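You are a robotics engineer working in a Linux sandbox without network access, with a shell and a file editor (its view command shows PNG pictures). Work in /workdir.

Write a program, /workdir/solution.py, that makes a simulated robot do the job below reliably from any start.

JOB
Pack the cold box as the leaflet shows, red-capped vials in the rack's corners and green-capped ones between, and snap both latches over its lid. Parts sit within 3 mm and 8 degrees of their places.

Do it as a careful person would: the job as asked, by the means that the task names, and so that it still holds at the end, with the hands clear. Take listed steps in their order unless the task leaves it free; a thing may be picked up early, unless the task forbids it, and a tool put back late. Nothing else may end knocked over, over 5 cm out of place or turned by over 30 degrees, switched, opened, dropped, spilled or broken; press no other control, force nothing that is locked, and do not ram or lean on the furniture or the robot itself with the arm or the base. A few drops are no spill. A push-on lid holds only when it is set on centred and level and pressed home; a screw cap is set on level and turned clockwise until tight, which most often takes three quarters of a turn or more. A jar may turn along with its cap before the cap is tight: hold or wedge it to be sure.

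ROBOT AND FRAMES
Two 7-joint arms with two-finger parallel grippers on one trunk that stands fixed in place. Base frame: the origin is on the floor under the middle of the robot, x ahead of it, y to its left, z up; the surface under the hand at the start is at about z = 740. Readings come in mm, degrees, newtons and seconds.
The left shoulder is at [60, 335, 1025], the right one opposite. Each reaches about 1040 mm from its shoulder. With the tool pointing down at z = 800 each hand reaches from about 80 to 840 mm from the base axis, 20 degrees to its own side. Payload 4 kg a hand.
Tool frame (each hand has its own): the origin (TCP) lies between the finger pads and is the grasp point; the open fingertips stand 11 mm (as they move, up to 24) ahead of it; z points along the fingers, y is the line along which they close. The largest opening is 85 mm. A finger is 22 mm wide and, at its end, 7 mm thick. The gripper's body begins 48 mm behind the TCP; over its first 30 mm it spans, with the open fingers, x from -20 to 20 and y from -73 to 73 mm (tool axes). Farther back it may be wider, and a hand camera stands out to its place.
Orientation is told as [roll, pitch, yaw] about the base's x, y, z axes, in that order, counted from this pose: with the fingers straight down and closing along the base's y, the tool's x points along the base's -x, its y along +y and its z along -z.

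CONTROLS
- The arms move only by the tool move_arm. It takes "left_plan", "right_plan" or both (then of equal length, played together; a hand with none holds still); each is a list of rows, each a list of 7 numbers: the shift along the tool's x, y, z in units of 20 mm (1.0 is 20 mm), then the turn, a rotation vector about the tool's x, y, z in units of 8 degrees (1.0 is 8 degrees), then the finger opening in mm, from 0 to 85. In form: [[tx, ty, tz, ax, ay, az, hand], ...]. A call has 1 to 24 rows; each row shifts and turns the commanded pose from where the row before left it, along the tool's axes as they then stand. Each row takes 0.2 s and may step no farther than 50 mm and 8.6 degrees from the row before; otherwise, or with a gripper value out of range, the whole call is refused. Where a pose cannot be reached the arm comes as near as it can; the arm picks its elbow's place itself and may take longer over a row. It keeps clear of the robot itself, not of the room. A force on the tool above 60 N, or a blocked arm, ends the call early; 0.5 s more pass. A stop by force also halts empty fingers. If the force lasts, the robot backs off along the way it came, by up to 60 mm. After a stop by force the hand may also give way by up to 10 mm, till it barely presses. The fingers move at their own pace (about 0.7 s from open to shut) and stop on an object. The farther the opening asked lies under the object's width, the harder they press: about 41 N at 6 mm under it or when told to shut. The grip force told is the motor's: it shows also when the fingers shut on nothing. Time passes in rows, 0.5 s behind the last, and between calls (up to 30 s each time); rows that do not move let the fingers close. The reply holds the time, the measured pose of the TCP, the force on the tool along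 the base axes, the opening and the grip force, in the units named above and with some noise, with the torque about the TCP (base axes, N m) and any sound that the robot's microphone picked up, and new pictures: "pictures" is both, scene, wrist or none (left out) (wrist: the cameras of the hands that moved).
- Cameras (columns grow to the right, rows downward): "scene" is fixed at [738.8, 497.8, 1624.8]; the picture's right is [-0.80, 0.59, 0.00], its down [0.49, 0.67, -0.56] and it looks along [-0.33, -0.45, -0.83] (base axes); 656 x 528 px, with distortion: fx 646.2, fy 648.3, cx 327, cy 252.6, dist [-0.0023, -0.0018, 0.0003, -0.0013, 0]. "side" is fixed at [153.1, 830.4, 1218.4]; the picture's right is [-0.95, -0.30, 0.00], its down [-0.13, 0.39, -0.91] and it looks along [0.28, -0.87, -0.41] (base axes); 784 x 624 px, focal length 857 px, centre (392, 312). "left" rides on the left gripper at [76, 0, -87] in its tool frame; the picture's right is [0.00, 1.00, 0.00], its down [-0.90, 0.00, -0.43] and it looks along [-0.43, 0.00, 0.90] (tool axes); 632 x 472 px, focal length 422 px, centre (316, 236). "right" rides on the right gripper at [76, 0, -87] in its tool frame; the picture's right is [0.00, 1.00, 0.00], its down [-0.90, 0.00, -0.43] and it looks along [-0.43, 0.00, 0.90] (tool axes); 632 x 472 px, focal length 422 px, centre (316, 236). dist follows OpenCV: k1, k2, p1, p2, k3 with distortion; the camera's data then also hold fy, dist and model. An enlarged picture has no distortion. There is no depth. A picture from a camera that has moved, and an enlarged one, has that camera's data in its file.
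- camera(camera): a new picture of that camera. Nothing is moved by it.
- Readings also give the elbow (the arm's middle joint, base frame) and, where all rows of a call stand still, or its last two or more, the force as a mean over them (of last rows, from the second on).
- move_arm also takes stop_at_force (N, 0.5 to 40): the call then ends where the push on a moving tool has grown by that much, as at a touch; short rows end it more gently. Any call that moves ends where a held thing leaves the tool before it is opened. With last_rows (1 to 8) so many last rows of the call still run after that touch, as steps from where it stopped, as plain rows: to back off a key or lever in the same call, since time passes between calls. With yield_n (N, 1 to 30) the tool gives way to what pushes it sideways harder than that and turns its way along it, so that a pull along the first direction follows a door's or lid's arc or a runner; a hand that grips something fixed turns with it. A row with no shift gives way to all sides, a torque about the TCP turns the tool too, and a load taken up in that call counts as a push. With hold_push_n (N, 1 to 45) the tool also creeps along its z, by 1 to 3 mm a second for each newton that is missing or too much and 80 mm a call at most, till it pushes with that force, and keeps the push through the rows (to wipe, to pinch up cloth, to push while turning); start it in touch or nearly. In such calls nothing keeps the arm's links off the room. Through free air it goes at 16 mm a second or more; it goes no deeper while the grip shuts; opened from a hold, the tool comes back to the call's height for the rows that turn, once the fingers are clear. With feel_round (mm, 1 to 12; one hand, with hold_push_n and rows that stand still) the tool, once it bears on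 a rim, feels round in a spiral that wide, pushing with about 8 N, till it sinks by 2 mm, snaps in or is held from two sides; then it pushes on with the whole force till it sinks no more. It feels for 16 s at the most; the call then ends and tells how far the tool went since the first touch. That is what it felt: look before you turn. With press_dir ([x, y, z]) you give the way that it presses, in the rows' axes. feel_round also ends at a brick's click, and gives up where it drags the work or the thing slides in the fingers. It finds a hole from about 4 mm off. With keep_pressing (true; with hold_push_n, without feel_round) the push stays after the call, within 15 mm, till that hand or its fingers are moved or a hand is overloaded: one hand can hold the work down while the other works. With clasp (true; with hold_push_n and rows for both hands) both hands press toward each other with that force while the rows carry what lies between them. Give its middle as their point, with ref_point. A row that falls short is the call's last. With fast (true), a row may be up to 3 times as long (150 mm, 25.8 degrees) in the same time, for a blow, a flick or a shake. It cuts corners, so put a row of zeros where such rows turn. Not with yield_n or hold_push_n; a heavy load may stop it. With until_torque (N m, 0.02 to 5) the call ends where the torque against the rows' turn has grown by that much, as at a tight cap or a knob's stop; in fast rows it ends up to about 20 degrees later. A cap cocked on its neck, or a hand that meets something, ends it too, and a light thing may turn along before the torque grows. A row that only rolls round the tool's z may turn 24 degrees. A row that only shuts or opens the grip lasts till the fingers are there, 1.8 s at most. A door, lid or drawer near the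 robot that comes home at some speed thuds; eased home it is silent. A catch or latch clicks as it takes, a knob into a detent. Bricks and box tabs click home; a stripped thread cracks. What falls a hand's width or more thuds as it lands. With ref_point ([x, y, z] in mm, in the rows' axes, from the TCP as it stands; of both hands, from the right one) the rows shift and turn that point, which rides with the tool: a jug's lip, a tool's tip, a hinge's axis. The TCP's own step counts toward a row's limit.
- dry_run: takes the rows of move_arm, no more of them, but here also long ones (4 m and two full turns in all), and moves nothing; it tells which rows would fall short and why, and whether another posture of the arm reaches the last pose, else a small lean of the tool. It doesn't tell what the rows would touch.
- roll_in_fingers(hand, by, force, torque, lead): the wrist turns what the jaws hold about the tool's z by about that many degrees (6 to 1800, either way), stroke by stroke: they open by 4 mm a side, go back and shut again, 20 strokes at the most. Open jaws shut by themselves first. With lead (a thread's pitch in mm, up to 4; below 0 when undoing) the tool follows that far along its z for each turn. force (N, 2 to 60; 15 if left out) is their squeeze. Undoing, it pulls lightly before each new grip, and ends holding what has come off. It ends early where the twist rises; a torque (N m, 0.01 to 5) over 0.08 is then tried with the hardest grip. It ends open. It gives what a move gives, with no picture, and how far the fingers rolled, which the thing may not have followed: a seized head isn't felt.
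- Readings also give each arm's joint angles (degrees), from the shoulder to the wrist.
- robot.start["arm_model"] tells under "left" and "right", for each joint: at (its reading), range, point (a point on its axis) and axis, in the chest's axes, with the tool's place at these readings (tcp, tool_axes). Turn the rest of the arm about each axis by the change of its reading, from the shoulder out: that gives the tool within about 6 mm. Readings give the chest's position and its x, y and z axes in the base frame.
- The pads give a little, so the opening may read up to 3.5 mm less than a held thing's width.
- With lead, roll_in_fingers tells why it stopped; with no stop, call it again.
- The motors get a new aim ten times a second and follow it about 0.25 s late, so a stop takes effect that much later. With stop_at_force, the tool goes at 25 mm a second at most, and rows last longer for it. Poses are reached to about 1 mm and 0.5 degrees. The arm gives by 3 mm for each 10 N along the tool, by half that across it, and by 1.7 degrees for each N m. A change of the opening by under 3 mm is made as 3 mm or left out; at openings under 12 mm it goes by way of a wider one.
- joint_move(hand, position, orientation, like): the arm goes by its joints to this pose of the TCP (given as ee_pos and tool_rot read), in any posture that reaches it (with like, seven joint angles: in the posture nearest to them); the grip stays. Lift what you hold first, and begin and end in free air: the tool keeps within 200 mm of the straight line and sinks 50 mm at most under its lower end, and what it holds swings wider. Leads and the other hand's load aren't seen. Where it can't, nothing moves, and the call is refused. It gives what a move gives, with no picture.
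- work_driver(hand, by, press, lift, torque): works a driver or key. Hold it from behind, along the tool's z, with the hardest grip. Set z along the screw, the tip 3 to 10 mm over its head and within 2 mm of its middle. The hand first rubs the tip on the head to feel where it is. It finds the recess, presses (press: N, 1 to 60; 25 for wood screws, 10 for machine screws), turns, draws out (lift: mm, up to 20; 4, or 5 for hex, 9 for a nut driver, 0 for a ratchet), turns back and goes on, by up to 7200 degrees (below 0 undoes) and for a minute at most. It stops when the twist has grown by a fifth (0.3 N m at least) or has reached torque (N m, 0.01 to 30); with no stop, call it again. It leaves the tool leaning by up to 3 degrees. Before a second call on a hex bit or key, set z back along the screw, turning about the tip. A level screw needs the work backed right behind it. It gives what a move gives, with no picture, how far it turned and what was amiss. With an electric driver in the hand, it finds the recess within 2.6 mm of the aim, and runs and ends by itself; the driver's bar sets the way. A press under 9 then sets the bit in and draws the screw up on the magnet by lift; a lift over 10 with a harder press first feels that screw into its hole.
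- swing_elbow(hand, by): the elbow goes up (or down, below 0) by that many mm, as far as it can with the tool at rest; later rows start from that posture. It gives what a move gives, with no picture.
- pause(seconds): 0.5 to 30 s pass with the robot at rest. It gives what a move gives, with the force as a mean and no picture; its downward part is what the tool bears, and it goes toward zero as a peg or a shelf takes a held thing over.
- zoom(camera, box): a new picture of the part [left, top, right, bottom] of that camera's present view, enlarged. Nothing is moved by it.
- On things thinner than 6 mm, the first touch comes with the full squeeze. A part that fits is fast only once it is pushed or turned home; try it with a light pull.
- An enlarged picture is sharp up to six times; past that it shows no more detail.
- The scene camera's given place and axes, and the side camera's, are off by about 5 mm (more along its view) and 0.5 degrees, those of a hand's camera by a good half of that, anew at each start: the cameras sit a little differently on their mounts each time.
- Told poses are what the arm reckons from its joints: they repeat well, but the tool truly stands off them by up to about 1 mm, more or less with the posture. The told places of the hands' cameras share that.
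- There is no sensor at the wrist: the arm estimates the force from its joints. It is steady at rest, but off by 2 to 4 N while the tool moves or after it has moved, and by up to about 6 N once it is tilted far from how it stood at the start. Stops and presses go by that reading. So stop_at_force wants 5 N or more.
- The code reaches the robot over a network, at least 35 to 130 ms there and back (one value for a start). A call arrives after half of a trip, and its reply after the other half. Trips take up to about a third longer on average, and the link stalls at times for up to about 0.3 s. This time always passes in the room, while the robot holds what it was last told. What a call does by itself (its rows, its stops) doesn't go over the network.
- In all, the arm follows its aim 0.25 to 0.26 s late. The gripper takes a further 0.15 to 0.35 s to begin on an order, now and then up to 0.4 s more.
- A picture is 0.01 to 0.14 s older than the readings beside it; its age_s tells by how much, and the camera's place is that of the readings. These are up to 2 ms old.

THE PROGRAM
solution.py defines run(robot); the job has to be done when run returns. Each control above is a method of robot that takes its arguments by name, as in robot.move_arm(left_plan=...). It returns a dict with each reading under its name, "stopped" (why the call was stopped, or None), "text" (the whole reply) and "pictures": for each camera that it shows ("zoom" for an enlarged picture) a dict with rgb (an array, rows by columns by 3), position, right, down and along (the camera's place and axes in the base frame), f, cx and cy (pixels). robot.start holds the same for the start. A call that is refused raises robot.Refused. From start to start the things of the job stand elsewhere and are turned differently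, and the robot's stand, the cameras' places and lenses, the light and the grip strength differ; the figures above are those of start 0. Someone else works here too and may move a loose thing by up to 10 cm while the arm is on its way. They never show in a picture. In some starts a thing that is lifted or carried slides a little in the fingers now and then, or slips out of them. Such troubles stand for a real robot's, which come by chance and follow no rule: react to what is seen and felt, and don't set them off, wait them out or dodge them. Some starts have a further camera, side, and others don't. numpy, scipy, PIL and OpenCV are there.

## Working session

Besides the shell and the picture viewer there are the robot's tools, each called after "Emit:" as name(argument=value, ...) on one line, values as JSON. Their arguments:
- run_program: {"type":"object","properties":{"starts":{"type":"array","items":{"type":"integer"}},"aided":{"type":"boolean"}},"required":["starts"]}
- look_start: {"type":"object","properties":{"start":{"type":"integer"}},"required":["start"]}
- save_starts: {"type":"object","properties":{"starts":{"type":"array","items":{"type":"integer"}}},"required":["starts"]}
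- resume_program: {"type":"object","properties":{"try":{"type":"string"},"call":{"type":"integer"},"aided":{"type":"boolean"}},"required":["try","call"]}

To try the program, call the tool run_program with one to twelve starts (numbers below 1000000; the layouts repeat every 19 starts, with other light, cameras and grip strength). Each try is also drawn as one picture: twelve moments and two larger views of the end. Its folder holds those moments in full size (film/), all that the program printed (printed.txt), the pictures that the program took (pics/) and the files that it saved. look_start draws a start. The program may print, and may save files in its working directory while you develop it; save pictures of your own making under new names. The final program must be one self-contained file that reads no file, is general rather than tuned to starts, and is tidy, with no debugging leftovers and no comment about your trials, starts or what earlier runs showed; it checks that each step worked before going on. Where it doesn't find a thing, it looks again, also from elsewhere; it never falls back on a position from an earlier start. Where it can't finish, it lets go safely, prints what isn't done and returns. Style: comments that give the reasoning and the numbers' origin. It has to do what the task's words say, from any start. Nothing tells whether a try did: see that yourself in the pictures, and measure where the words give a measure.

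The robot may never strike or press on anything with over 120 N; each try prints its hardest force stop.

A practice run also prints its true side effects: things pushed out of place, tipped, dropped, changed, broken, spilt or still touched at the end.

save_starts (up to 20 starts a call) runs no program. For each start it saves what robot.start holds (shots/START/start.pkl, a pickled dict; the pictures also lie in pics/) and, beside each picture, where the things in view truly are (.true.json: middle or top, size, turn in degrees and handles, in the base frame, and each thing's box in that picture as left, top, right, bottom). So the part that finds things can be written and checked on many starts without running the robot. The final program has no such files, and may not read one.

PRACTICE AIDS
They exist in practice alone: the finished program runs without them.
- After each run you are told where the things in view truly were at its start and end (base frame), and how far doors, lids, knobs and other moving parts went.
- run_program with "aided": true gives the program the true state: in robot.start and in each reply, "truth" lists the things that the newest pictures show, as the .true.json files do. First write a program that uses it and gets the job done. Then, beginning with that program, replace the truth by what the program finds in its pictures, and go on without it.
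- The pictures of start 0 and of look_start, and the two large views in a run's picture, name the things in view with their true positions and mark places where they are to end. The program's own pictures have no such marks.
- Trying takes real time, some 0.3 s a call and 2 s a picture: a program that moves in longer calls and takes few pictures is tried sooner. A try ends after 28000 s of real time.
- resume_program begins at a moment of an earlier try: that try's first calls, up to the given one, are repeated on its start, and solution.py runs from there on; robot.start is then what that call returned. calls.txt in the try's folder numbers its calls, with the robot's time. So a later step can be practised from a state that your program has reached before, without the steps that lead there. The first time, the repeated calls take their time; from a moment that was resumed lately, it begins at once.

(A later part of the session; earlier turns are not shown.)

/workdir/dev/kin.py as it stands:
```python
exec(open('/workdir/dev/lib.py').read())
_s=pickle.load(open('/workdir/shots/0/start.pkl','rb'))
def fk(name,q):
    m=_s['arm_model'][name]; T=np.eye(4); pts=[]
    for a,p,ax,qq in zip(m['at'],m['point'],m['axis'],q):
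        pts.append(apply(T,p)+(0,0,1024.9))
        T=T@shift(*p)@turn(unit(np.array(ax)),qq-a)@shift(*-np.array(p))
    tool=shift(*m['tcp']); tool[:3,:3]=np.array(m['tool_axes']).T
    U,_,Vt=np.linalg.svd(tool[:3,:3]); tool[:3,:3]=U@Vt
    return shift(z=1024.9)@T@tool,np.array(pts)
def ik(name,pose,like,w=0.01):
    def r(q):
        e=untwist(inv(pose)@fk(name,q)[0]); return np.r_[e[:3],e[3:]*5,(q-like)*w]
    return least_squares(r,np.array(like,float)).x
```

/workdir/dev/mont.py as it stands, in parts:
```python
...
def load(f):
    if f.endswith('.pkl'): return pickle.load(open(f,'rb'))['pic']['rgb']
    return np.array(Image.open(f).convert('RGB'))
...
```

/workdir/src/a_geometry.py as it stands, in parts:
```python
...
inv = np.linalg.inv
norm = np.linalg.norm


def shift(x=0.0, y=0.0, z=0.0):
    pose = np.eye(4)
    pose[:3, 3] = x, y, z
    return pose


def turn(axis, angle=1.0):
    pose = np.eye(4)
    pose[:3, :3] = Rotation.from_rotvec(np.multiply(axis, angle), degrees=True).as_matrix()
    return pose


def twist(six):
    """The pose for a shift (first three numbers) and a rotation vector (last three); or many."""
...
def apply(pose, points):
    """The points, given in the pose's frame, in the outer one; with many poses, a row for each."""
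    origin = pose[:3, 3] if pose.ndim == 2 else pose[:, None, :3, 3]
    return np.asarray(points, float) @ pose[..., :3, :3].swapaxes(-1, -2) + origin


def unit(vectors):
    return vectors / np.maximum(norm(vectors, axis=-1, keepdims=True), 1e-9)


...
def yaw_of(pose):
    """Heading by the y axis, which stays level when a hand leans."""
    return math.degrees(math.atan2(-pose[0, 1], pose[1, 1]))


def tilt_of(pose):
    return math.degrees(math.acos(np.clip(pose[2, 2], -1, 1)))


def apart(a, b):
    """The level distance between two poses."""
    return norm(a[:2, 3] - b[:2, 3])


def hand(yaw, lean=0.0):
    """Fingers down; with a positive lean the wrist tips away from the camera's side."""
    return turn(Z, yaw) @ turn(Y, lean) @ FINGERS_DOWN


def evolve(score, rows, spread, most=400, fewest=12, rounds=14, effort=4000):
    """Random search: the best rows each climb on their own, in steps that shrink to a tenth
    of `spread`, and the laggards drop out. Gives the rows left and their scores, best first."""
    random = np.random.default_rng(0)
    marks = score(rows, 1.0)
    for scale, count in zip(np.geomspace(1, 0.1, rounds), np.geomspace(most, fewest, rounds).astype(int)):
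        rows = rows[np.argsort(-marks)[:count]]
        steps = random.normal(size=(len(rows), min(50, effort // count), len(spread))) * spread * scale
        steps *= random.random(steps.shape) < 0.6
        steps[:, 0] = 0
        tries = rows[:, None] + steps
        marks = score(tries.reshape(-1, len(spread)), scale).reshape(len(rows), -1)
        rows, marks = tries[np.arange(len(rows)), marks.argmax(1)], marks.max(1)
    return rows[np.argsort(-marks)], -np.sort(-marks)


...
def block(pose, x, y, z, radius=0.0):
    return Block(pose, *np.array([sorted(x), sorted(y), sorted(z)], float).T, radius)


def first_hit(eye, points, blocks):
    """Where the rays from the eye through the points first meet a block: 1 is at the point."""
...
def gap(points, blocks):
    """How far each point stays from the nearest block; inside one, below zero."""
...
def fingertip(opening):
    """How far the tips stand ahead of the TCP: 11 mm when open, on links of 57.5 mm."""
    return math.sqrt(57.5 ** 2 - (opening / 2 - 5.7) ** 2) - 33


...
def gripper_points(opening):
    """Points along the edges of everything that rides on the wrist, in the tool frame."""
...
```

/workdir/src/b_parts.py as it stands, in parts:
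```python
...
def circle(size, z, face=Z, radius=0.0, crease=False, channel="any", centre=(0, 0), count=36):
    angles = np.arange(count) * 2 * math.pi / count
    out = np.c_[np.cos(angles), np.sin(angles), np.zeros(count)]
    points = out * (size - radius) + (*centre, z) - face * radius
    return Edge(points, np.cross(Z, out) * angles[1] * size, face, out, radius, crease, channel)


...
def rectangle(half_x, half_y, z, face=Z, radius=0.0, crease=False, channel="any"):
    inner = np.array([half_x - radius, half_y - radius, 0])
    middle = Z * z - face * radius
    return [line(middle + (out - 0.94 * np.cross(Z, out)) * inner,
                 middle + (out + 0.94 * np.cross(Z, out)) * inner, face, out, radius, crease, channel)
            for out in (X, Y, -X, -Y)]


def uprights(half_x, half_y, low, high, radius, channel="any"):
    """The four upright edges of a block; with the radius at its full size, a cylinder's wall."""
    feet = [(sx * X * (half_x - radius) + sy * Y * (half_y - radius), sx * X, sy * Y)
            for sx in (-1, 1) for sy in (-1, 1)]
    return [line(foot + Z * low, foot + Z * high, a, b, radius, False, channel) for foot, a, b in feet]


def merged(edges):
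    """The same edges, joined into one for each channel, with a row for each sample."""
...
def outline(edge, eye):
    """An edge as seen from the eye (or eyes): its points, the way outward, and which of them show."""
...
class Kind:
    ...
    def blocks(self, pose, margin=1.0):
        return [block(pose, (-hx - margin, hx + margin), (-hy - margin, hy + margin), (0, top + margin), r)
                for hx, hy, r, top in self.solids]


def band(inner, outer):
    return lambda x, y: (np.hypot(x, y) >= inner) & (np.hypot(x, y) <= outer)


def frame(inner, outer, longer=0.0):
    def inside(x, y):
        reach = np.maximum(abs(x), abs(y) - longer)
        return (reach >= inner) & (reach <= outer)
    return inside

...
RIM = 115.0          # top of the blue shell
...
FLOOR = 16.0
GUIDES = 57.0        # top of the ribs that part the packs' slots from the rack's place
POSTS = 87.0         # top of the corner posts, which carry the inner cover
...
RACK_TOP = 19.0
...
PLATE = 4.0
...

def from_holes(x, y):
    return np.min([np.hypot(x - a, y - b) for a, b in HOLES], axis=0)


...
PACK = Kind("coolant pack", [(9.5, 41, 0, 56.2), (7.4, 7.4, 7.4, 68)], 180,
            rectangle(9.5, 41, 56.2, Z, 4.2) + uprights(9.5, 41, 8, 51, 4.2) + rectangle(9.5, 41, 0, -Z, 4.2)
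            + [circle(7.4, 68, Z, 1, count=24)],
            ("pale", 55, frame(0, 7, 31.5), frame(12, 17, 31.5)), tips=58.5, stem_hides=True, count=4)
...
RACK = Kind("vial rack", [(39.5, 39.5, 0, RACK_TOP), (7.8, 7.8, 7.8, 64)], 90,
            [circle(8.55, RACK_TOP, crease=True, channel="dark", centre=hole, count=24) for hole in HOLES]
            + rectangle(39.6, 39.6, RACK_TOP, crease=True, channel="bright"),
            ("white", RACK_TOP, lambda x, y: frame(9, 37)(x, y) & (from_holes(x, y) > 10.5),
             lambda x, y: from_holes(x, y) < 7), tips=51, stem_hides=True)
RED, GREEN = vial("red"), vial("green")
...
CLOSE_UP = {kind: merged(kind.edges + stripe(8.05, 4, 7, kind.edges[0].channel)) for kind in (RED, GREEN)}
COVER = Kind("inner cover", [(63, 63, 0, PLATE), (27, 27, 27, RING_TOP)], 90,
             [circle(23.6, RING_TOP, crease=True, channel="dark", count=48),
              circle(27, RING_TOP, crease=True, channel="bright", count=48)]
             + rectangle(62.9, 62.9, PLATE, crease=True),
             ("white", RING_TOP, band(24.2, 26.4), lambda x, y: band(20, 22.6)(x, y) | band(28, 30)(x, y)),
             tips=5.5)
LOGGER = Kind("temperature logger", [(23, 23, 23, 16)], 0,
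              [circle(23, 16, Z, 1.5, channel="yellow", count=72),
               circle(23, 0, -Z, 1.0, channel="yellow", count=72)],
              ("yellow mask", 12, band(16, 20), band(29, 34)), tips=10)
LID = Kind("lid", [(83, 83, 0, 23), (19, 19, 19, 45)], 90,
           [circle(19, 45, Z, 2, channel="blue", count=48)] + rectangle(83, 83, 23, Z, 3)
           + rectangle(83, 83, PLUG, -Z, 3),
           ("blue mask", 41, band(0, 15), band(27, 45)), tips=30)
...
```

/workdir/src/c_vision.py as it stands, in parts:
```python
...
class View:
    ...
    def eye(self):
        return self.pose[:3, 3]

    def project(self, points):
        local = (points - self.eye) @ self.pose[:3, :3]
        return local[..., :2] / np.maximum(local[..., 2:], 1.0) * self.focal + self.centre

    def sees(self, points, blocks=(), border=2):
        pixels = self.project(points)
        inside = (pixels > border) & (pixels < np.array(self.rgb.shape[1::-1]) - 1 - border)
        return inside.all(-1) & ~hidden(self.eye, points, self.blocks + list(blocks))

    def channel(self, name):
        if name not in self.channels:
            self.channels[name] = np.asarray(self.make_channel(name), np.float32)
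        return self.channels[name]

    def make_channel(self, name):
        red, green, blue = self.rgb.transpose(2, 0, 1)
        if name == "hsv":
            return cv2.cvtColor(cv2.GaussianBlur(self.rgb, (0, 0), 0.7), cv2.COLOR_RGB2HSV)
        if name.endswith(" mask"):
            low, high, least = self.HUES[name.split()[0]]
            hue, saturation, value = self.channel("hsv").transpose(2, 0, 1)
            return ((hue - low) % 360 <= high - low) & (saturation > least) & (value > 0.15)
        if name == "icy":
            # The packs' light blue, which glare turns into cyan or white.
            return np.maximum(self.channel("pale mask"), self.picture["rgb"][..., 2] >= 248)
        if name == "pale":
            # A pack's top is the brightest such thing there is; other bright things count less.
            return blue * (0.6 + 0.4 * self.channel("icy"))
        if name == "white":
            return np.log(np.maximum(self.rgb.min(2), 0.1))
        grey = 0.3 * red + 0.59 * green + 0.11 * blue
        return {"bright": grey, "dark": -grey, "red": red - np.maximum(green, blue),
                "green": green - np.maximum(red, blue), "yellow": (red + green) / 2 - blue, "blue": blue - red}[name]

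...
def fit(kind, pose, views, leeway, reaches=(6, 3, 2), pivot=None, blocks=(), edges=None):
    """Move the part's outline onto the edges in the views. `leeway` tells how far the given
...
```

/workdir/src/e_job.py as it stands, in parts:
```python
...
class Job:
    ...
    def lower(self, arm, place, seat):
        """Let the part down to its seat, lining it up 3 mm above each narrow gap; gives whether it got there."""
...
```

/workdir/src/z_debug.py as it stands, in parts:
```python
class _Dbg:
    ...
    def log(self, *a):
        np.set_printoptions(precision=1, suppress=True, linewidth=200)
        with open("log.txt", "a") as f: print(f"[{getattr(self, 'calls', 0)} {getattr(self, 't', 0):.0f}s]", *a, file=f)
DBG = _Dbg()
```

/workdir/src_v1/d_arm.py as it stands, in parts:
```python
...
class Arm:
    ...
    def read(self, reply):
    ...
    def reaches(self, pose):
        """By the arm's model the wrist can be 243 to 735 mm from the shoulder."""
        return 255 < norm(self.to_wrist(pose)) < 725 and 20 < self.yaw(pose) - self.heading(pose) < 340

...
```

Emit:
run_program(starts=[0])

```text
start 0: the program ran to its end; ended at 5 s after 7 calls; force stops 0; side effects: none; picture: runs/018_start0/film.png
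truly, at the start (base frame, mm): blue cold box middle [525.0, 16.0, 805.0], turned -89.0 degrees; coolant pack middle [385.0, 355.0, 782.0], turned 1.0 degrees; coolant pack middle [385.0, 302.0, 782.0], turned 1.0 degrees; coolant pack middle [386.0, 249.0, 782.0], turned 1.0 degrees; coolant pack middle [386.0, 196.0, 782.0], turned 1.0 degrees; white vial rack middle [367.0, 15.0, 780.0], turned -89.0 degrees; red-capped vial middle [402.0, -59.0, 767.0], turned -27.0 degrees; green-capped vial middle [397.0, 100.0, 767.0], turned -139.0 degrees; red-capped vial middle [417.0, -123.0, 767.0], turned -167.0 degrees; green-capped vial middle [397.0, 145.0, 767.0], turned -99.0 degrees; green-capped vial middle [352.0, 100.0, 767.0], turned -59.0 degrees; red-capped vial middle [354.0, -70.0, 767.0], turned -59.0 degrees; green-capped vial middle [364.0, 158.0, 767.0], turned 104.0 degrees; red-capped vial middle [370.0, -117.0, 767.0], turned 44.0 degrees; grey inner cover middle [511.0, 210.0, 754.0], turned 94.0 degrees; yellow temperature logger middle [350.0, -269.0, 756.0], turned 99.0 degrees
truly, at the end (base frame, mm): blue cold box middle [525.0, 16.0, 805.0], turned -89.0 degrees; coolant pack middle [385.0, 355.0, 782.0], turned 1.0 degrees; coolant pack middle [385.0, 302.0, 782.0], turned 1.0 degrees; coolant pack middle [386.0, 249.0, 782.0], turned 1.0 degrees; coolant pack middle [386.0, 196.0, 782.0], turned 1.0 degrees; white vial rack middle [367.0, 15.0, 780.0], turned -89.0 degrees; red-capped vial middle [402.0, -59.0, 767.0], turned -27.0 degrees; green-capped vial middle [397.0, 100.0, 767.0], turned -139.0 degrees; red-capped vial middle [417.0, -123.0, 767.0], turned -167.0 degrees; green-capped vial middle [397.0, 145.0, 767.0], turned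 -99.0 degrees; green-capped vial middle [352.0, 100.0, 767.0], turned -59.0 degrees; red-capped vial middle [354.0, -70.0, 767.0], turned -59.0 degrees; green-capped vial middle [364.0, 158.0, 767.0], turned 104.0 degrees; red-capped vial middle [370.0, -117.0, 767.0], turned 44.0 degrees; grey inner cover middle [511.0, 210.0, 754.0], turned 94.0 degrees; yellow temperature logger middle [350.0, -269.0, 756.0], turned 99.0 degrees
8 {'stopped': None, 'text': 'every row is in reach', 'every row is in reach': ''}
18 {'stopped': None, 'text': 'left hand would fall short: row 7, 8, 9, 10, 11, 12, 13, 14, 15, 16, 17, 18 (row 7: joint 4 at its end (1 is at the shoulder); short by 23.0 mm and 0.0 degrees; no clear posture reaches the last pose from here)', 'left hand would fall short': 'row 7, 8, 9, 10, 11, 12, 13, 14, 15, 16, 17, 18 (row 7: joint 4 at its end (1 is at the shoulder); short by 23.0 mm and 0.0 degrees; no clear posture reaches the last pose from here)'}
18 {'stopped': None, 'text': 'left hand would fall short: row 14, 15, 16, 17, 18 (row 14: joint 4 at its end (1 is at the shoulder); short by 6.0 mm and 2.0 degrees; no clear posture reaches the last pose from here; it does with the tool turned by [0.0, 30.0, 0.0] degrees about the base axes)', 'left hand would fall short': 'row 14, 15, 16, 17, 18 (row 14: joint 4 at its end (1 is at the shoulder); short by 6.0 mm and 2.0 degrees; no clear posture reaches the last pose from here; it does with the tool turned by [0.0, 30.0, 0.0] degrees about the base axes)'}
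18 {'stopped': None, 'text': 'left hand would fall short: row 12, 13, 14, 15, 16, 17, 18 (row 12: joint 4 at its end (1 is at the shoulder); short by 20.0 mm and 5.0 degrees; another posture of the arm reaches the last pose)', 'left hand would fall short': 'row 12, 13, 14, 15, 16, 17, 18 (row 12: joint 4 at its end (1 is at the shoulder); short by 20.0 mm and 5.0 degrees; another posture of the arm reaches the last pose)'}
16 {'stopped': None, 'text': 'left hand would fall short: row 12, 13, 14, 15, 16 (row 12: the arm would meet the other arm; short by 29.0 mm and 0.0 degrees; no clear posture reaches the last pose from here; it does with the tool turned by [0.0, -15.0, 0.0] degrees about the base axes)', 'left hand would fall short': 'row 12, 13, 14, 15, 16 (row 12: the arm would meet the other arm; short by 29.0 mm and 0.0 degrees; no clear posture reaches the last pose from here; it does with the tool turned by [0.0, -15.0, 0.0] degrees about the base axes)'}
```

```bash
cd /workdir && ls runs/01[3456]_*/v*blocked* 2>/dev/null; grep -h STOP runs/01[45]_*/log.txt | cut -c1-170 | sed -e 's/^\[[0-9]* [0-9]*s\] //' | cut -c1-110 | sed -e 's/[0-9.]\+/N/g' | sort | uniq -c | sort -rn | head -20; grep -h lowered runs/01[45]_*/log.txt | python3 -c "
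import sys,re,numpy as np
a=np.array([[float(x) for x in re.findall(r'-?\d+\.\d*',l.split('lowered')[1])] for l in sys.stdin])
np.set_printoptions(precision=1,suppress=True)
print(len(a)); print(np.percentile(a,[0,2,50,98,100],axis=0))"; tail -12 runs/015_start14/log.txt | cut -c1-200; grep survey runs/015_start14/log.txt | tail -1
```

```text
runs/013_start1/v018_blocked.pkl
runs/013_start1/v032_blocked.pkl
runs/013_start3/v066_blocked.pkl
runs/013_start3/v069_blocked.pkl
runs/013_start3/v072_blocked.pkl
runs/014_start5/v036_blocked.pkl
runs/014_start5/v065_blocked.pkl
runs/014_start5/v068_blocked.pkl
runs/015_start19/v042_blocked.pkl
runs/016_start0/v070_blocked.pkl
runs/016_start0/v073_blocked.pkl
runs/016_start0/v076_blocked.pkl
      5 STOP stopped in row N (left hand): the force on the tool changed by as much as was asked; the commanded pose 
      4 STOP stopped in row N (right hand): the force on the tool changed by as much as was asked; the commanded pose 
      3 STOP None ['heard: click'] [N  N N] [N N N] N
      3 STOP None ['heard: click'] [ N -N  N] [ N -N -N] N
      2 STOP stopped in row N (right hand): the held thing left the tool; the commanded pose is now the measured one [
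      2 STOP stopped in row N (left hand): the held thing left the tool; the commanded pose is now the measured one []
      2 STOP stopped in row N (left hand): the held thing left the tool; the commanded pose is now the measured one ['
      2 STOP None ['heard: click'] [N N N] [N N N] N
      2 STOP None ['heard: click'] [ N -N  N] [ N -N  N] N
      1 STOP stopped in row N (right hand): the held thing left the tool; the commanded pose is now the measured one 
      1 STOP stopped in row N (right hand): the arm was blocked (upper arm on something outside); the commanded pose i
      1 STOP stopped in row N (left hand): the held thing left the tool; the commanded pose is now the measured one [
      1 STOP None ['heard: click'] [N N N] [-N -N -N] N
      1 STOP None ['heard: click'] [N N N] [ N -N  N] N
      1 STOP None ['heard: click'] [N -N N] [N N N] N
      1 STOP None ['heard: click'] [N -N N] [ N -N  N ] N
      1 STOP None ['heard: click'] [N -N  N ] [ N  N -N] N
      1 STOP None ['heard: click'] [N  N N] [N N N ] N
      1 STOP None ['heard: click'] [N  N N] [-N -N -N] N
      1 STOP None ['heard: click'] [N  N N] [-N  N -N] N
295
[[-1.  -1.  -0.4 -0.4 -0.4 -0.4 -3.5 -3.  -2.1]
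 [-0.8 -0.8 -0.2 -0.3 -0.3 -0.4 -2.3 -2.4 -1.3]
 [ 0.1  0.   3.4  0.   0.   0.   0.1  0.   1.1]
 [ 1.   0.7  5.7  0.3  0.3  0.3  2.4  1.9  4.5]
 [ 1.1  1.1 13.3  0.4  0.6  0.4  3.9  3.1  5.2]]
[362 583s] grasp inner cover [446.  367.6 749.2] 14.2 (np.float64(73.4951714854222), np.int64(90), Hold(lean=0, offset=0))
[364 586s] pick 29.0 [445.8 367.3 749.2] 14.2 [0.95, 161.0, 0.07]
[364 586s]    all [445.9 367.5 748.9] 14.2
[366 588s] pick 0 [445.8 367.6 748.9] 14.3 [0.91, 154.0, 0.06]
[366 588s]    all [445.9 367.5 749. ] 14.2
[366 588s] settled 0 [-0.4 -0.3  0.3] [-0.  -0.1  0.1]
[367 590s] closed 53.2 [-1.1  0.9  0.2]
[368 591s] grasped [-0.1 -0.   0.   0.   0.  -0. ] [0.89, 136.0, 0.06]
[372 598s] load 0.73 53.2
[373 599s] settled 0 [0.2 0.1 0.4] [-0.2  0.2 -0.1]
[374 602s] lowered [-0.1 -0.5 -0.1  0.1 -0.2 -0.1] [ 0.9  0.4 -0.5]
[377 606s] placed [ 0.1 -0.6 -0.3  0.   0.  -0.3] [1.0, 149.0, 0.11]
[30 70s] survey {'coolant pack': [(295.0, 264.0, 749.0, -90), (295.0, 211.0, 750.0, -90), (295.0, 317.0, 750.0, -90), (295.0, 370.0, 750.0, -90)], 'vial rack': [(273.0, 29.0, 749.0, 0)], 'red-capped vial': [(266.0, -117.0, 748.0, 0), (304.0, -100.0, 748.0, 0), (259.0, -54.0, 748.0, 0), (304.0, -54.0, 749.0, 0)], 'green-capped vial': [(320.0, 103.0, 749.0, 0), (259.0, 115.0, 749.0, 0), (268.0, 172.0, 749.0, 0), (320.0, 178.0, 749.0, 0)], 'inner cover': [(446.0, 367.0, 749.0, 14)], 'temperature logger': [(267.0, -230.0, 748.0, 0)], 'lid': [(430.0, -225.0, 749.0, 0)]}
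```

```bash
cd /workdir && python3 - <<'EOF'
import pickle
s=pickle.load(open('shots/0/start.pkl','rb'))
for n in ('left','right'):
    m=s['arm_model'][n]; print(n,m['range'])
EOF
cat dev/x_latch2.py dev/t_kin.py; cat dev/mont.py
```

```text
left [[-175.0, 175.0], [-126.0, 126.0], [-175.0, 175.0], [2.0, 145.0], [-175.0, 175.0], [-117.0, 117.0], [-175.0, 175.0]]
right [[-175.0, 175.0], [-126.0, 126.0], [-175.0, 175.0], [2.0, 145.0], [-175.0, 175.0], [-117.0, 117.0], [-175.0, 175.0]]

def run(robot):
    robot.start.setdefault("pictures", {})
    for n in ("left", "right"): robot.start["pictures"][n] = robot.camera(camera=n)["pictures"][n]
    job = Job(robot)
    job.box = shift(525.3, 16.1, 748) @ turn(Z, 1.0)
    job.left.mount = NOMINAL_MOUNT @ twist([-0.27,0.56,-3.65,0.33,-0.12,0.31])
    a = job.left; a.box = job.box
    for lean in (-35,):
        g = a.pose_to_see(apply(a.box, (0, 115, 70)), 1, lean, 260)
        a.travel(g, 1000)
        v = a.look()
        DBG.keep("prof", a.look_closer(v, apply(a.box, [(-16, 75, 100), (-16, 150, 35)])), box=a.box)
exec(open('/workdir/dev/kin.py').read())
name,side='right',-1
like=[5,35,20,100,-65,90,140]
for dyaw,roll in ((0,0),(-15,0),(15,0),(0,15),(0,-15)):
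    print('dyaw',dyaw,'roll',roll)
    for bx,by in ((430,30),(430,-110),(530,85),(625,10)):
        out=[]
        for o,up in ((155,260),(155,41),(105,41)):
            pose=shift(bx,by+side*o,748+up)@hand(90*side+dyaw,65)@turn(Z,roll)@shift(-11,0,-24.5)
            q=ik(name,pose,np.array(like,float) if up==260 else q)
            T,p=fk(name,q); out+=[q.round().astype(int), round((p[3][1]-by)*side),round((p[5][1]-by)*side),'|']
        print('  ',bx,by,*out)
import sys,pickle,numpy as np,cv2
from PIL import Image
def load(f):
    if f.endswith('.pkl'): return pickle.load(open(f,'rb'))['pic']['rgb']
    return np.array(Image.open(f).convert('RGB'))
def mont(fs,out,cols=3,size=(632,472)):
    rows=(len(fs)+cols-1)//cols
    W=np.zeros((rows*size[1],cols*size[0],3),np.uint8)
    for j,f in enumerate(fs):
        im=cv2.resize(load(f) if isinstance(f,str) else f,size,interpolation=cv2.INTER_AREA).copy()
        if isinstance(f,str): cv2.putText(im,f.split('/')[-1],(5,15),0,0.5,(255,255,0),1)
        W[(j//cols)*size[1]:(j//cols+1)*size[1],(j%cols)*size[0]:(j%cols+1)*size[0]]=im
    Image.fromarray(W).save(out)
if __name__=='__main__':
    cols=int(sys.argv[2]); sc=float(sys.argv[3])
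    mont(sys.argv[4:],sys.argv[1],cols,(int(632*sc),int(472*sc)))
```

```bash
cd /workdir && for d in 014_start5 015_start19 016_start0; do echo == $d; grep -B7 -A2 -E "lowered \[ *-?[0-9.]+ +-?[0-9.]+ +(1[0-9]|[7-9])\.|changed by as much" runs/$d/log.txt | cut -c1-190 | head -60; done
```

```text
== 014_start5
[111 212s] settled 0 [-0.2 -0.2  0.4] [-0.1  0.2  0.2]
[112 215s] lowered [0.7 0.6 2.1 0.1 0.2 0.2] [-1.2  0.3  3.9]
[116 221s] load 0.65 14.8
[116 221s] box refit [-0.07, 0.12, 0.14, -0.06] [1.0, 42.0, 0.22]
[118 223s] settled 1 [-0.  -0.4 -0.5] [ 0.1 -0.3 -0.3]
[119 225s] settled 0 [ 0.1 -0.1 -0.3] [0.2 0.2 0.2]
[125 231s] settled 5 [-0.4 -0.1 -0.2] [ 0.3  0.2 -0.3]
[126 234s] STOP stopped in row 15 (left hand): the force on the tool changed by as much as was asked; the commanded pose now lies on the row's line, as far along as the tool got [] [529.4 -1
[127 236s] lowered [ 1.   0.5  2.  -0.1  0.2 -0.4] [-0.5 -0.5  0.5]
[130 239s] placed [ 0.3  0.8 -0.   0.   0.  -0.1] [0.94, 31.0, 0.44]
--
[219 371s] settled 0 [-0.2 -0.3 -0.2] [ 0.1  0.  -0.1]
[220 372s] closed 14.8 [ 1.2 -0.5  1.5]
[221 373s] grasped [ 0.   0.1  0.   0.   0.  -0. ] [1.0, 22.0, 0.27]
[226 380s] load 0.66 SLID [-0.5  0.2 -0.6 -0.6  0.2  0. ] [0.95, 53.0, 0.32] 14.8
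[226 380s] box refit [-0.04, 0.13, -0.22, 0.08] [1.0, 60.0, 0.1]
[226 380s] base [0.38, -0.09, 16.17, -90.06] [0.86, 162.0, 0.12]
[232 388s] settled 5 [-0.3  0.1 -0.2] [-0.1 -0.4  0.1]
[233 390s] STOP stopped in row 5 (right hand): the force on the tool changed by as much as was asked; the commanded pose now lies on the row's line, as far along as the tool got [] [512.   1
[234 391s] lowered [ 0.5 -0.3 13.2 -0.3 -0.3  0.1] [1.9 0.2 1.7]
[239 396s] load 0.93 14.8
[239 396s] box refit [0.12, 0.01, -0.05, -0.06] [1.0, 60.0, 0.11]
[239 396s] base [0.48, -0.05, 16.2, -90.01] [0.87, 162.0, 0.12]
[250 408s] settled 9 [ 0.2  0.5 -0. ] [-0.1 -0.3  0.1]
[251 410s] STOP stopped in row 5 (right hand): the force on the tool changed by as much as was asked; the commanded pose now lies on the row's line, as far along as the tool got [] [512.2  1
[252 411s] lowered [ 0.4 -0.2 13.3 -0.2 -0.3  0.1] [3.9 0.3 0.8]
[257 416s] load 0.91 14.8
[257 416s] box refit [-0.32, 0.05, 0.03, 0.03] [1.0, 60.0, 0.11]
== 015_start19
[131 236s] settled 1 [ 0.3 -0.5  0.5] [0.  0.2 0. ]
[132 237s] closed 15.7 [ 1.  -0.1 -0.2]
[133 238s] grasped [-0.1  0.   0.   0.   0.   0.1] [0.99, 197.0, 0.06]
[137 244s] load 0.89 15.7
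[137 244s] box refit [-0.11, -0.29, 0.16, -0.05] [1.0, 56.0, 0.11]
[138 247s] settled 0 [-0.   0.1 -0.4] [ 0.1 -0.   0.4]
[142 251s] settled 3 [-0.4 -0.  -0.6] [-0.   0.  -0.1]
[143 255s] STOP stopped in row 15 (left hand): the force on the tool changed by as much as was asked; the commanded pose now lies on the row's line, as far along as the tool got [] [525.7  1
[144 256s] lowered [ 0.1 -0.8  3.3  0.  -0.  -0.1] [-0.4 -0.2  1. ]
[148 261s] load 0.42 SLID [ 0.3  0.2 -2.6  0.1 -0.3 -0.2] [0.83, 165.0, 0.24] 15.7
== 016_start0
[233 379s] settled 1 [-0.1 -0.  -0.6] [ 0.2  0.2 -0.3]
[234 380s] closed 14.7 [ 1.6 -3.5  0.8]
[235 381s] grasped [ 0.  -0.1  0.   0.  -0.  -0. ] [0.68, 15.0, 0.23]
[240 388s] load 0.56 SLID [-2.6 -4.3  0.9 -7.1  4.1 -0. ] [1.0, 22.0, 0.41] 14.7
[240 388s] box refit [-0.3, 0.33, 0.02, -0.03] [1.0, 51.0, 0.12]
[240 388s] base [-0.47, 0.24, 16.36, 89.86] [0.5, 59.0, 0.2]
[242 393s] settled 1 [-0.1 -0.2 -0.3] [-0.1 -0.  -0.1]
[243 395s] STOP stopped in row 5 (right hand): the force on the tool changed by as much as was asked; the commanded pose now lies on the row's line, as far along as the tool got [] [540.1   
[244 396s] lowered [-0.7  0.4 14.3  0.1  0.1 -0.2] [ 1.2 -0.3  0.1]
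[247 401s] elbow right 76 58 [ 59.  43.  25.  70.   6.  68. -87.]
[249 402s] load 0.29 SLID [-2.2 -3.8 -1.4 -5.6  3.3 -0. ] [1.0, 22.0, 0.29] 14.7
[249 402s] box refit [-0.12, 0.06, -0.27, 0.07] [1.0, 50.0, 0.14]
[249 402s] base [0.07, 0.15, 16.29, 90.19] [0.76, 44.0, 0.21]
[260 414s] settled 9 [-0.3  0.4  0.2] [-0.   0.   0.3]
[261 416s] STOP stopped in row 5 (right hand): the force on the tool changed by as much as was asked; the commanded pose now lies on the row's line, as far along as the tool got [] [539.2   
[262 417s] lowered [-0.7 -0.4 13.  -0.4  0.   0.2] [2.5 0.5 0.4]
[265 422s] elbow right 70 54 [ 61.  44.  22.  71.  16.  67. -95.]
[267 423s] load 1.0 14.7
[267 423s] box refit [0.17, -0.17, 0.02, -0.04] [1.0, 43.0, 0.31]
[267 423s] base [0.34, -0.0, 16.27, 90.08] [0.43, 12.0, 0.39]
[278 435s] settled 9 [-0.8 -0.3  1.2] [-0.2 -0.1 -0.3]
[279 437s] STOP stopped in row 5 (right hand): the force on the tool changed by as much as was asked; the commanded pose now lies on the row's line, as far along as the tool got [] [539.    
[280 438s] lowered [-0.2 -0.1 12.9  0.3  0.1 -0.2] [ 1.8 -1.  -0.8]
```

```bash
cd /workdir && cp -r src src_v2_partial && mv src/d_arm.py src/e_arm.py && mv src/e_job.py src/f_job.py && python3 - <<'EOF'
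import re
p='src/a_geometry.py'; s=open(p).read()
s=s.replace('''norm = np.linalg.norm

''','''norm = np.linalg.norm
RANDOM = np.random.default_rng(0)

''',1)
s=s.replace('''    random = np.random.default_rng(0)
    marks = score(rows, 1.0)''','''    marks = score(rows, 1.0)''')
s=s.replace("steps = random.normal(","steps = RANDOM.normal(").replace("steps *= random.random(","steps *= RANDOM.random(")
s=s.replace('''    return math.degrees(math.atan2(-pose[0, 1], pose[1, 1]))''','''    return np.degrees(np.arctan2(-pose[..., 0, 1], pose[..., 1, 1]))''')
s=s.replace('''def tilt_of(pose):
    return math.degrees(math.acos(np.clip(pose[2, 2], -1, 1)))
''','''def tilt_of(pose):
    return np.degrees(np.arccos(np.clip(pose[..., 2, 2], -1, 1)))


def raised(pose, height):
    """The pose, moved straight up to that height if it is lower."""
    return shift(z=max(0.0, height - pose[2, 3])) @ pose


def righting(up):
    """The shortest turn that makes a direction point up."""
    axis = np.cross(up, Z)
    return turn(unit(axis) if axis.any() else X, math.degrees(math.acos(up[2])))
''')
open(p,'w').write(s)

p='src/c_vision.py'; s=open(p).read()
s=s.replace('''        if name == "white":
''','''        if name == "grey":
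            return self.channel("hsv")[..., 1] < 0.15
        if name == "mat":
            # The mat's teal where it is plain: an edge near by means that something stands there.
            hue, saturation, value = cv2.split(cv2.cvtColor(cv2.GaussianBlur(self.rgb, (0, 0), 1.5), cv2.COLOR_RGB2HSV))
            plain = cv2.morphologyEx(value, cv2.MORPH_GRADIENT, np.ones((5, 5))) < 0.12 * value
            return (abs(hue - 186) < 12) & (saturation > 0.18) & plain
        if name == "log":
            return np.log(cv2.GaussianBlur(self.rgb, (0, 0), 0.7) + 0.05)
        if name == "white":
''')
s=s.replace('''        grey = 0.3 * red + 0.59 * green + 0.11 * blue
        return {"bright": grey, "dark": -grey,''','''        light = 0.3 * red + 0.59 * green + 0.11 * blue
        return {"bright": light, "dark": -light,''')
open(p,'w').write(s)
EOF
cat > src/d_fallen.py <<'EOF'

# ---------------------------------------------------------------- parts that have fallen

# In any pose, a part is known by its whole outline and by a colour that shows round one point of
# its axis, at `height`. `rests` are its directions that can point up when it lies on the mat,
# each with a merit: 8 upright, 4 one easy turn from that, 0 otherwise.
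Tumble = namedtuple("Tumble", "colour height edges rests")
SIDES = [(Z, 8), (Y, 4), (-Y, 4), (X, 0), (-X, 0)]
ROUND = [(Z, 8)] + [(turn(Z, yaw)[:3, 0], 0) for yaw in range(0, 360, 30)]
TUMBLES = {
    PACK: Tumble("icy", 28, merged(PACK.edges + uprights(7.4, 7.4, 58, 67, 7.4)), SIDES),
    RACK: Tumble("grey", RACK_TOP, merged(RACK.edges + rectangle(39.5, 39.5, 0, -Z) + uprights(39.5, 39.5, 1, 18, 1)
                                          + [circle(7.8, 64, Z, 1)]), SIDES),
    COVER: Tumble("grey", PLATE, merged(COVER.edges + rectangle(63, 63, 0, -Z)), [(Z, 8)]),
    LOGGER: Tumble("yellow mask", 8, merged(LOGGER.edges + uprights(23, 23, 2, 14, 23, "yellow")), ROUND),
    LID: Tumble("blue mask", 38, LID.edges, [(Z, 8)]),
    **{kind: Tumble(kind.pattern[0], 36.5, merged(CLOSE_UP[kind] + uprights(8, 8, 2, 21, 8) + [circle(8, 0, -Z, 1)]),
                    ROUND + [(-Z, -8)]) for kind in (RED, GREEN)}}


def sample(image, pixels):
    pixels = np.float32(pixels)
    return cv2.remap(image, pixels[..., 0], pixels[..., 1], cv2.INTER_LINEAR, borderMode=cv2.BORDER_REPLICATE)


def visibility(view, blocks):
    """A quick test of which points a view shows, by a depth map with a cell for 3 x 3 pixels."""
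    pixels = np.dstack(np.meshgrid(*(np.arange(0, size, 3) for size in view.rgb.shape[1::-1])))
    rays = np.dstack([(pixels - view.centre) / view.focal, np.ones(pixels.shape[:2])])
    depth = np.float32(first_hit(view.eye, apply(view.pose, rays), view.blocks + blocks).clip(0, 1000))
    depth[[0, -1]] = depth[:, [0, -1]] = 0
    return lambda points: (points - view.eye) @ view.pose[:3, 2] < sample(depth, view.project(points) / 3) + 4


def outline_score(kind, poses, view, visible, step):
    """For many poses: the length of outline that has contrast across it, less that which has none."""
    eyes, total = apply(inv(poses), [view.eye]), 0
    for edge in TUMBLES[kind].edges:
        points, out, shown = outline(edge, eyes)
        inner, outer = (apply(poses, points + sign * step * out) for sign in (-1, 1))
        shown &= visible(inner)
        inner, outer = view.project(inner), view.project(outer)
        if edge.channel == "any":
            contrast = norm(sample(view.channel("log"), inner) - sample(view.channel("log"), outer), axis=-1) / 0.35
        else:
            contrast = (sample(view.channel(edge.channel), inner) - sample(view.channel(edge.channel), outer)) / 0.08
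        contrast = contrast.clip(-0.5, 1)
        if kind is PACK:
            # Its body looks the same either way up, so the white cap counts double.
            contrast *= np.where(edge.points[:, 2] < 57, sample(view.channel("icy"), inner),
                                 2 - 2 * sample(view.channel("pale mask"), inner))
        total += np.sum(shown * norm(np.cross(edge.along, unit(points - eyes)), axis=-1) * (contrast - 0.4), 1)
    return total


def guess_poses(kind, views, centre, ground, blocks):
    """The likeliest poses for a part within 120 mm of the centre, whichever way it lies. They start
    where most views show its colour and no known thing stands, and climb by their outlines."""
    colour, height, _, rests = TUMBLES[kind]
    visibles = [visibility(view, blocks) for view in views]
    points = RANDOM.uniform((*centre[:2] - 120, ground - 5), (*centre[:2] + 120, ground + 150), (1000, 1000, 3))
    votes = sum(visible(points) * (3 * sample(cv2.dilate(view.channel(colour), None), view.project(points)) - 2)
                for view, visible in zip(views, visibles))
    points = points[votes > 1.5][:60000]
    points = points[gap(points, blocks) > 2]
    if not len(points):
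        return []
    count, body = 12000, kind.body(3, 2)
    blocks = [near for near in blocks if gap(points[:500], [near]).min() < 2 * kind.size + 40]
    lying = np.array([righting(up) for up, _ in rests])[RANDOM.integers(len(rests), size=count) * (RANDOM.random(count) < 0.6)]
    leans = RANDOM.normal(size=(count, 3)) * RANDOM.choice([0, 10, 35], (count, 1))
    turns = (Rotation.from_rotvec(np.outer(RANDOM.uniform(-180, 180, count), Z), degrees=True)
             * Rotation.from_rotvec(leans, degrees=True) * Rotation.from_matrix(lying[:, :3, :3]))

    def score(rows, scale):
        poses = twist(rows) @ shift(z=-height)
        step, inside = max(0.8, scale * min(kind.size / 4, 7)), apply(poses, body)
        sunk = np.maximum(-gap(inside, blocks), ground - 8 - inside[..., 2]).clip(0).sum(1)
        # Upside down, the flat parts show nothing to know them by.
        flipped = (kind.size > 20 and kind is not PACK) & (tilt_of(poses) > 105)
        return sum(outline_score(kind, poses, *pair, step) for pair in zip(views, visibles)) - 3 * sunk - 1000 * flipped

    rows, _ = evolve(score, np.c_[RANDOM.choice(points, count), turns.as_rotvec(degrees=True)],
                     np.r_[np.array([1, 1, 1.5]) * min(8, kind.size / 3), 15, 15, 15])
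    return list(twist(rows[:4]) @ shift(z=-height))


def find_fallen(kind, views, centre, ground, blocks, seats):
    """The pose of a part that isn't among the blocks, or None. It may have dropped into one of the seats."""
    fits = [fit(kind, pose, views, (2, 2, 2, 4, 4, 4 if kind.period else 0), (3, 2), blocks=blocks, edges=TUMBLES[kind].edges)
            for pose in seats + guess_poses(kind, views, centre, ground, blocks)]
    DBG.log("fallen", kind.name, [(round(f.quality, 2), f.seen, round(tilt_of(f.pose))) for f in fits])  #DBG
    fits = [found for found in fits if found.quality > 0.6 and found.seen > 60]
    return max(fits, key=lambda found: found.quality * found.seen).pose if fits else None


# Two opposite faces of a part, `width` apart along the y axis of `frame`. The pads' middle may stray
# `span` along that frame's x and z; on a cylinder, the frame may spin about its z.
Pinch = namedtuple("Pinch", "frame width span spins")
# tool: where the hand goes, with the fingers at `opening`; held: the part's pose in the tool frame
# once they have shut to `width`; up: the part's direction that is to point up when it is set down.
Grasp = namedtuple("Grasp", "mark tool opening width held up")


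def pinches(kind):
    found, below = [], 0
    for half_x, half_y, radius, top in kind.solids:
        middle, high = shift(z=(top + below) / 2), (top - below) / 2
        if radius:
            found.append(Pinch(middle, 2 * radius, (0, max(0, high - 3)), True))
        else:
            found += [Pinch(middle @ turn(Z, yaw + flip), 2 * across, np.maximum(0, (along - 7, high - 7)), False)
                      for yaw, across, along in ((0, half_y, half_x), (90, half_x, half_y)) for flip in (0, 180)]
        span = np.maximum(0, np.array([half_x, half_y]) - 0.3 * radius - 7)
        found += [Pinch(shift(z=top / 2) @ turn(X, angle), top, span, False) for angle in (-90, 90)]
        below = top
    return [pinch for pinch in found if pinch.width < 83]


def grasps_on(pinch, kind, pose, blocks, ground, reaches):
    """Good ways to come straight down on a pinch. A row holds: the spin; the hand's pitch between the
    faces; the point on them (two numbers); how far the tips go past it; how far the pads' middle stays
    off it; a turn and a shift of the open hand, which shutting takes out; the share of 30 mm more opening."""
    low = np.array([-1e3, -1e3, -pinch.span[0], -pinch.span[1], 2.5, -7, -25, -10, 0.1])
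    high = np.array([1e3, 1e3, pinch.span[0], pinch.span[1], 9, 7, 25, 10, 1])
    widest, tip = min(85, pinch.width + 30), fingertip(pinch.width)
    shut = gripper_points(pinch.width)
    parting, fingers = gripper_points(widest) - shut, shut[:, 2] > -45
    ups, merits = (np.array(column) for column in zip(*TUMBLES[kind].rests))
    floors = (kind.body(7) @ ups.T).min(0)

    def tools(rows):
        spin, pitch, x, z, depth, offset, skew, aside, _ = rows.clip(low, high).T
        o = np.zeros(len(rows))
        local = (pinch.frame @ twist(np.c_[x, o, z, o, o, spin * pinch.spins]) @ twist(np.c_[o, o, o, o, pitch, o])
                 @ twist(np.c_[offset, o, depth - tip, o, o, o]))
        return local, pose @ local @ twist(np.c_[o, aside, o, o, o, skew])

    def judge(rows):
        """The room round the hand, the merit of each rest that the grasp allows, and the grasp's mark."""
        rows = rows.clip(low, high)
        local, world = tools(rows)
        opened, closed = apply(world, shut + parting * rows[:, 8, None, None]), apply(local, shut)
        swept = np.hstack([opened, apply(world, shut[fingers])])
        room = np.min([gap(swept, blocks).min(1), swept[..., 2].min(1) - ground,
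                       4 * gap(closed, kind.blocks(np.eye(4), 0)).min(1) + 6,
                       *(gap(opened[:, fingers] + Z * rise, kind.blocks(pose, 0)).min(1) for rise in (0, 6, 14, 28))], 0)
        # In a rest, the hand has to stay off the mat and lean no more than 50 degrees.
        able = ((closed @ ups.T).min(1) > floors + 2.5) & (local[:, :3, 2] @ ups.T < -0.64)
        merit, lean = np.where(able, merits, -20), 180 - tilt_of(world)
        lever = norm(apply(local, [(0, 0, tip - 5)])[:, 0] - Z * kind.solids[0][3] / 2, axis=1)
        return room, merit, (np.minimum(room, 4) + 5 * np.minimum(room - 1, 0) + merit.max(1) - 20 * ~reaches(world)
                             - np.maximum(lean - 45, 0) - lean / 50 - lever / 30 + np.minimum(rows[:, 4], 6) / 5
                             - abs(rows[:, 5:]) @ (0.1, 0.1, 0.25, 0.5))

    rows = RANDOM.uniform(low, high, (5000, 9))
    rows = rows[tilt_of(tools(rows)[1]) > 130]
    if len(rows) < 10:
        return []
    rows = evolve(lambda rows, _: judge(rows)[2], rows, np.array([12, 12, 5, 5, 2, 3, 8, 3, 0.2]), 40, 6, 16, 480)[0]
    # The shapes are on the safe side, and a loose part gives way, so 2 mm too little room may do.
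    return [Grasp(mark, world, pinch.width + (widest - pinch.width) * row[8], pinch.width, inv(local), ups[merit.argmax()])
            for row, local, world, room, merit, mark in zip(rows.clip(low, high), *tools(rows), *judge(rows))
            if (DBG.rooms.append((round(pinch.width), round(room, 1), merit.max(), round(mark, 1))) or True)  #DBG
            if room > -2.5 and merit.max() >= 0]


def plan_grasps(kind, pose, blocks, ground, reaches):
    """Ways to take a part however it lies, best first."""
    DBG.rooms = []  #DBG
    blocks = [near for near in blocks if gap(pose[:3, 3], [near]) < 300]
    grasps = [grasp for pinch in pinches(kind) for grasp in grasps_on(pinch, kind, pose, blocks, ground, reaches)]
    DBG.log("grasps", len(grasps), " ".join(f"w{w} r{r} m{m} {k}|" for w, r, m, k in sorted(DBG.rooms, key=lambda r: -r[3])[:5]))  #DBG
    return sorted(grasps, key=lambda grasp: -grasp.mark)


def bare_mat(views, box):
    """A function that tells for points how much bare mat the views show round them."""
    corner, cell = np.array([-320, -460]), 2.0
    xs, ys = corner[:, None, None] + cell * np.indices((240, 500))
    grid = apply(box, np.dstack([xs, ys, np.zeros_like(xs)]))
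    bare = np.any([view.sees(grid) & (sample(view.channel("mat"), view.project(grid)) > 0.5) for view in views], 0)
    room = cell * cv2.distanceTransform(np.uint8(bare), cv2.DIST_L2, 5)
    return lambda points: map_coordinates(room, np.moveaxis(apply(inv(box), points)[..., :2] - corner, -1, 0) / cell, order=0)
EOF
python3 - <<'EOF'
p='/workdir/src/b_parts.py'; s=open(p).read()
s=s.replace('''                for hx, hy, r, top in self.solids]

''','''                for hx, hy, r, top in self.solids]

    def body(self, count, inset=0.0):
        """A grid of points, `count` to a side, that fills the first solid; and one at the part's top."""
        half_x, half_y, radius, top = self.solids[0]
        grid = np.array([(x, y) for x in np.linspace(-1, 1, count) for y in np.linspace(-1, 1, count)])
        if radius:
            grid /= np.maximum(norm(grid, axis=1, keepdims=True), 1)
        return np.array([(*point, z) for point in grid * (half_x - inset, half_y - inset)
                         for z in (inset, top / 2, top - inset)] + [(0, 0, self.height - inset)])

''',1)
s=s.replace('''def from_holes(x, y):''','''def hollow(box):
    """Blocks for the box's floor and, on each side, a wall, a corner post and a rib."""
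    return [block(box, (-64, 64), (-64, 64), (0, FLOOR))] + [
        block(box @ turn(Z, yaw), *sizes) for yaw in range(0, 360, 90)
        for sizes in (((63.5, 83), (-83, 83), (0, RIM)), ((43.5, 64), (43.5, 64), (0, POSTS)),
                      ((37, 43.5), (37, 43.5), (0, GUIDES)))]


def open_latches(box, underside):
    return [block(box, (-17, 17), (side * 83, side * 138), (underside, 88)) for side in (-1, 1)]


def from_holes(x, y):''',1)
open(p,'w').write(s)
EOF
cat dev/t_placed.py dev/t_load.py
```

```text
exec(open('/workdir/dev/lib.py').read())
import re,collections
KIND={k.name:k for k in PARTS}
for r in sorted(glob.glob('runs/01[45]_*')):
    L=open(r+'/log.txt').read().split('\n')
    sv=[l for l in L if ' survey ' in l]; d=eval(sv[1].split(' survey ')[1])
    cnt=[len(v) for v in d.values()]
    rf=[eval(l[l.rindex('['):]) for l in L if 'box refit' in l]
    print(r[5:],cnt,'surveys',len(sv),'grasp',sum(' grasp ' in l for l in L),'grasped',sum(' grasped ' in l for l in L),'refit min',min(x[0] for x in rf),min(x[1] for x in rf),'pick',min(eval(l[l.rindex('['):])[0] for l in L if ' pick ' in l))
exec(open('/workdir/dev/lib.py').read())
K={k.name:k for k in PARTS}
class A: pass
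ims=[]
for f in sorted(glob.glob('/workdir/runs/010_start0/v*.pkl')):
    if not any(t in f for t in('hover','gap')): continue
    v,d=kept(f); k=K[d['kind']]
    if (k in CLOSE_UP)!=f.endswith('z.pkl'): continue
    a=A(); a.holding=k; a.pose=v.tool; a.held=d['held']; a.load=a.pose@a.held; a.box=d['box']; a.look_closer=lambda *x:v; a.opening=f[-15:]
    j=Job.__new__(Job); j.packed={K[n]:p for n,p in d['packed'].items()}; j.keep=lambda *x:0
    DBG.snap=lambda t:None; DBG.log=print
    j.check_load(a,v)
```

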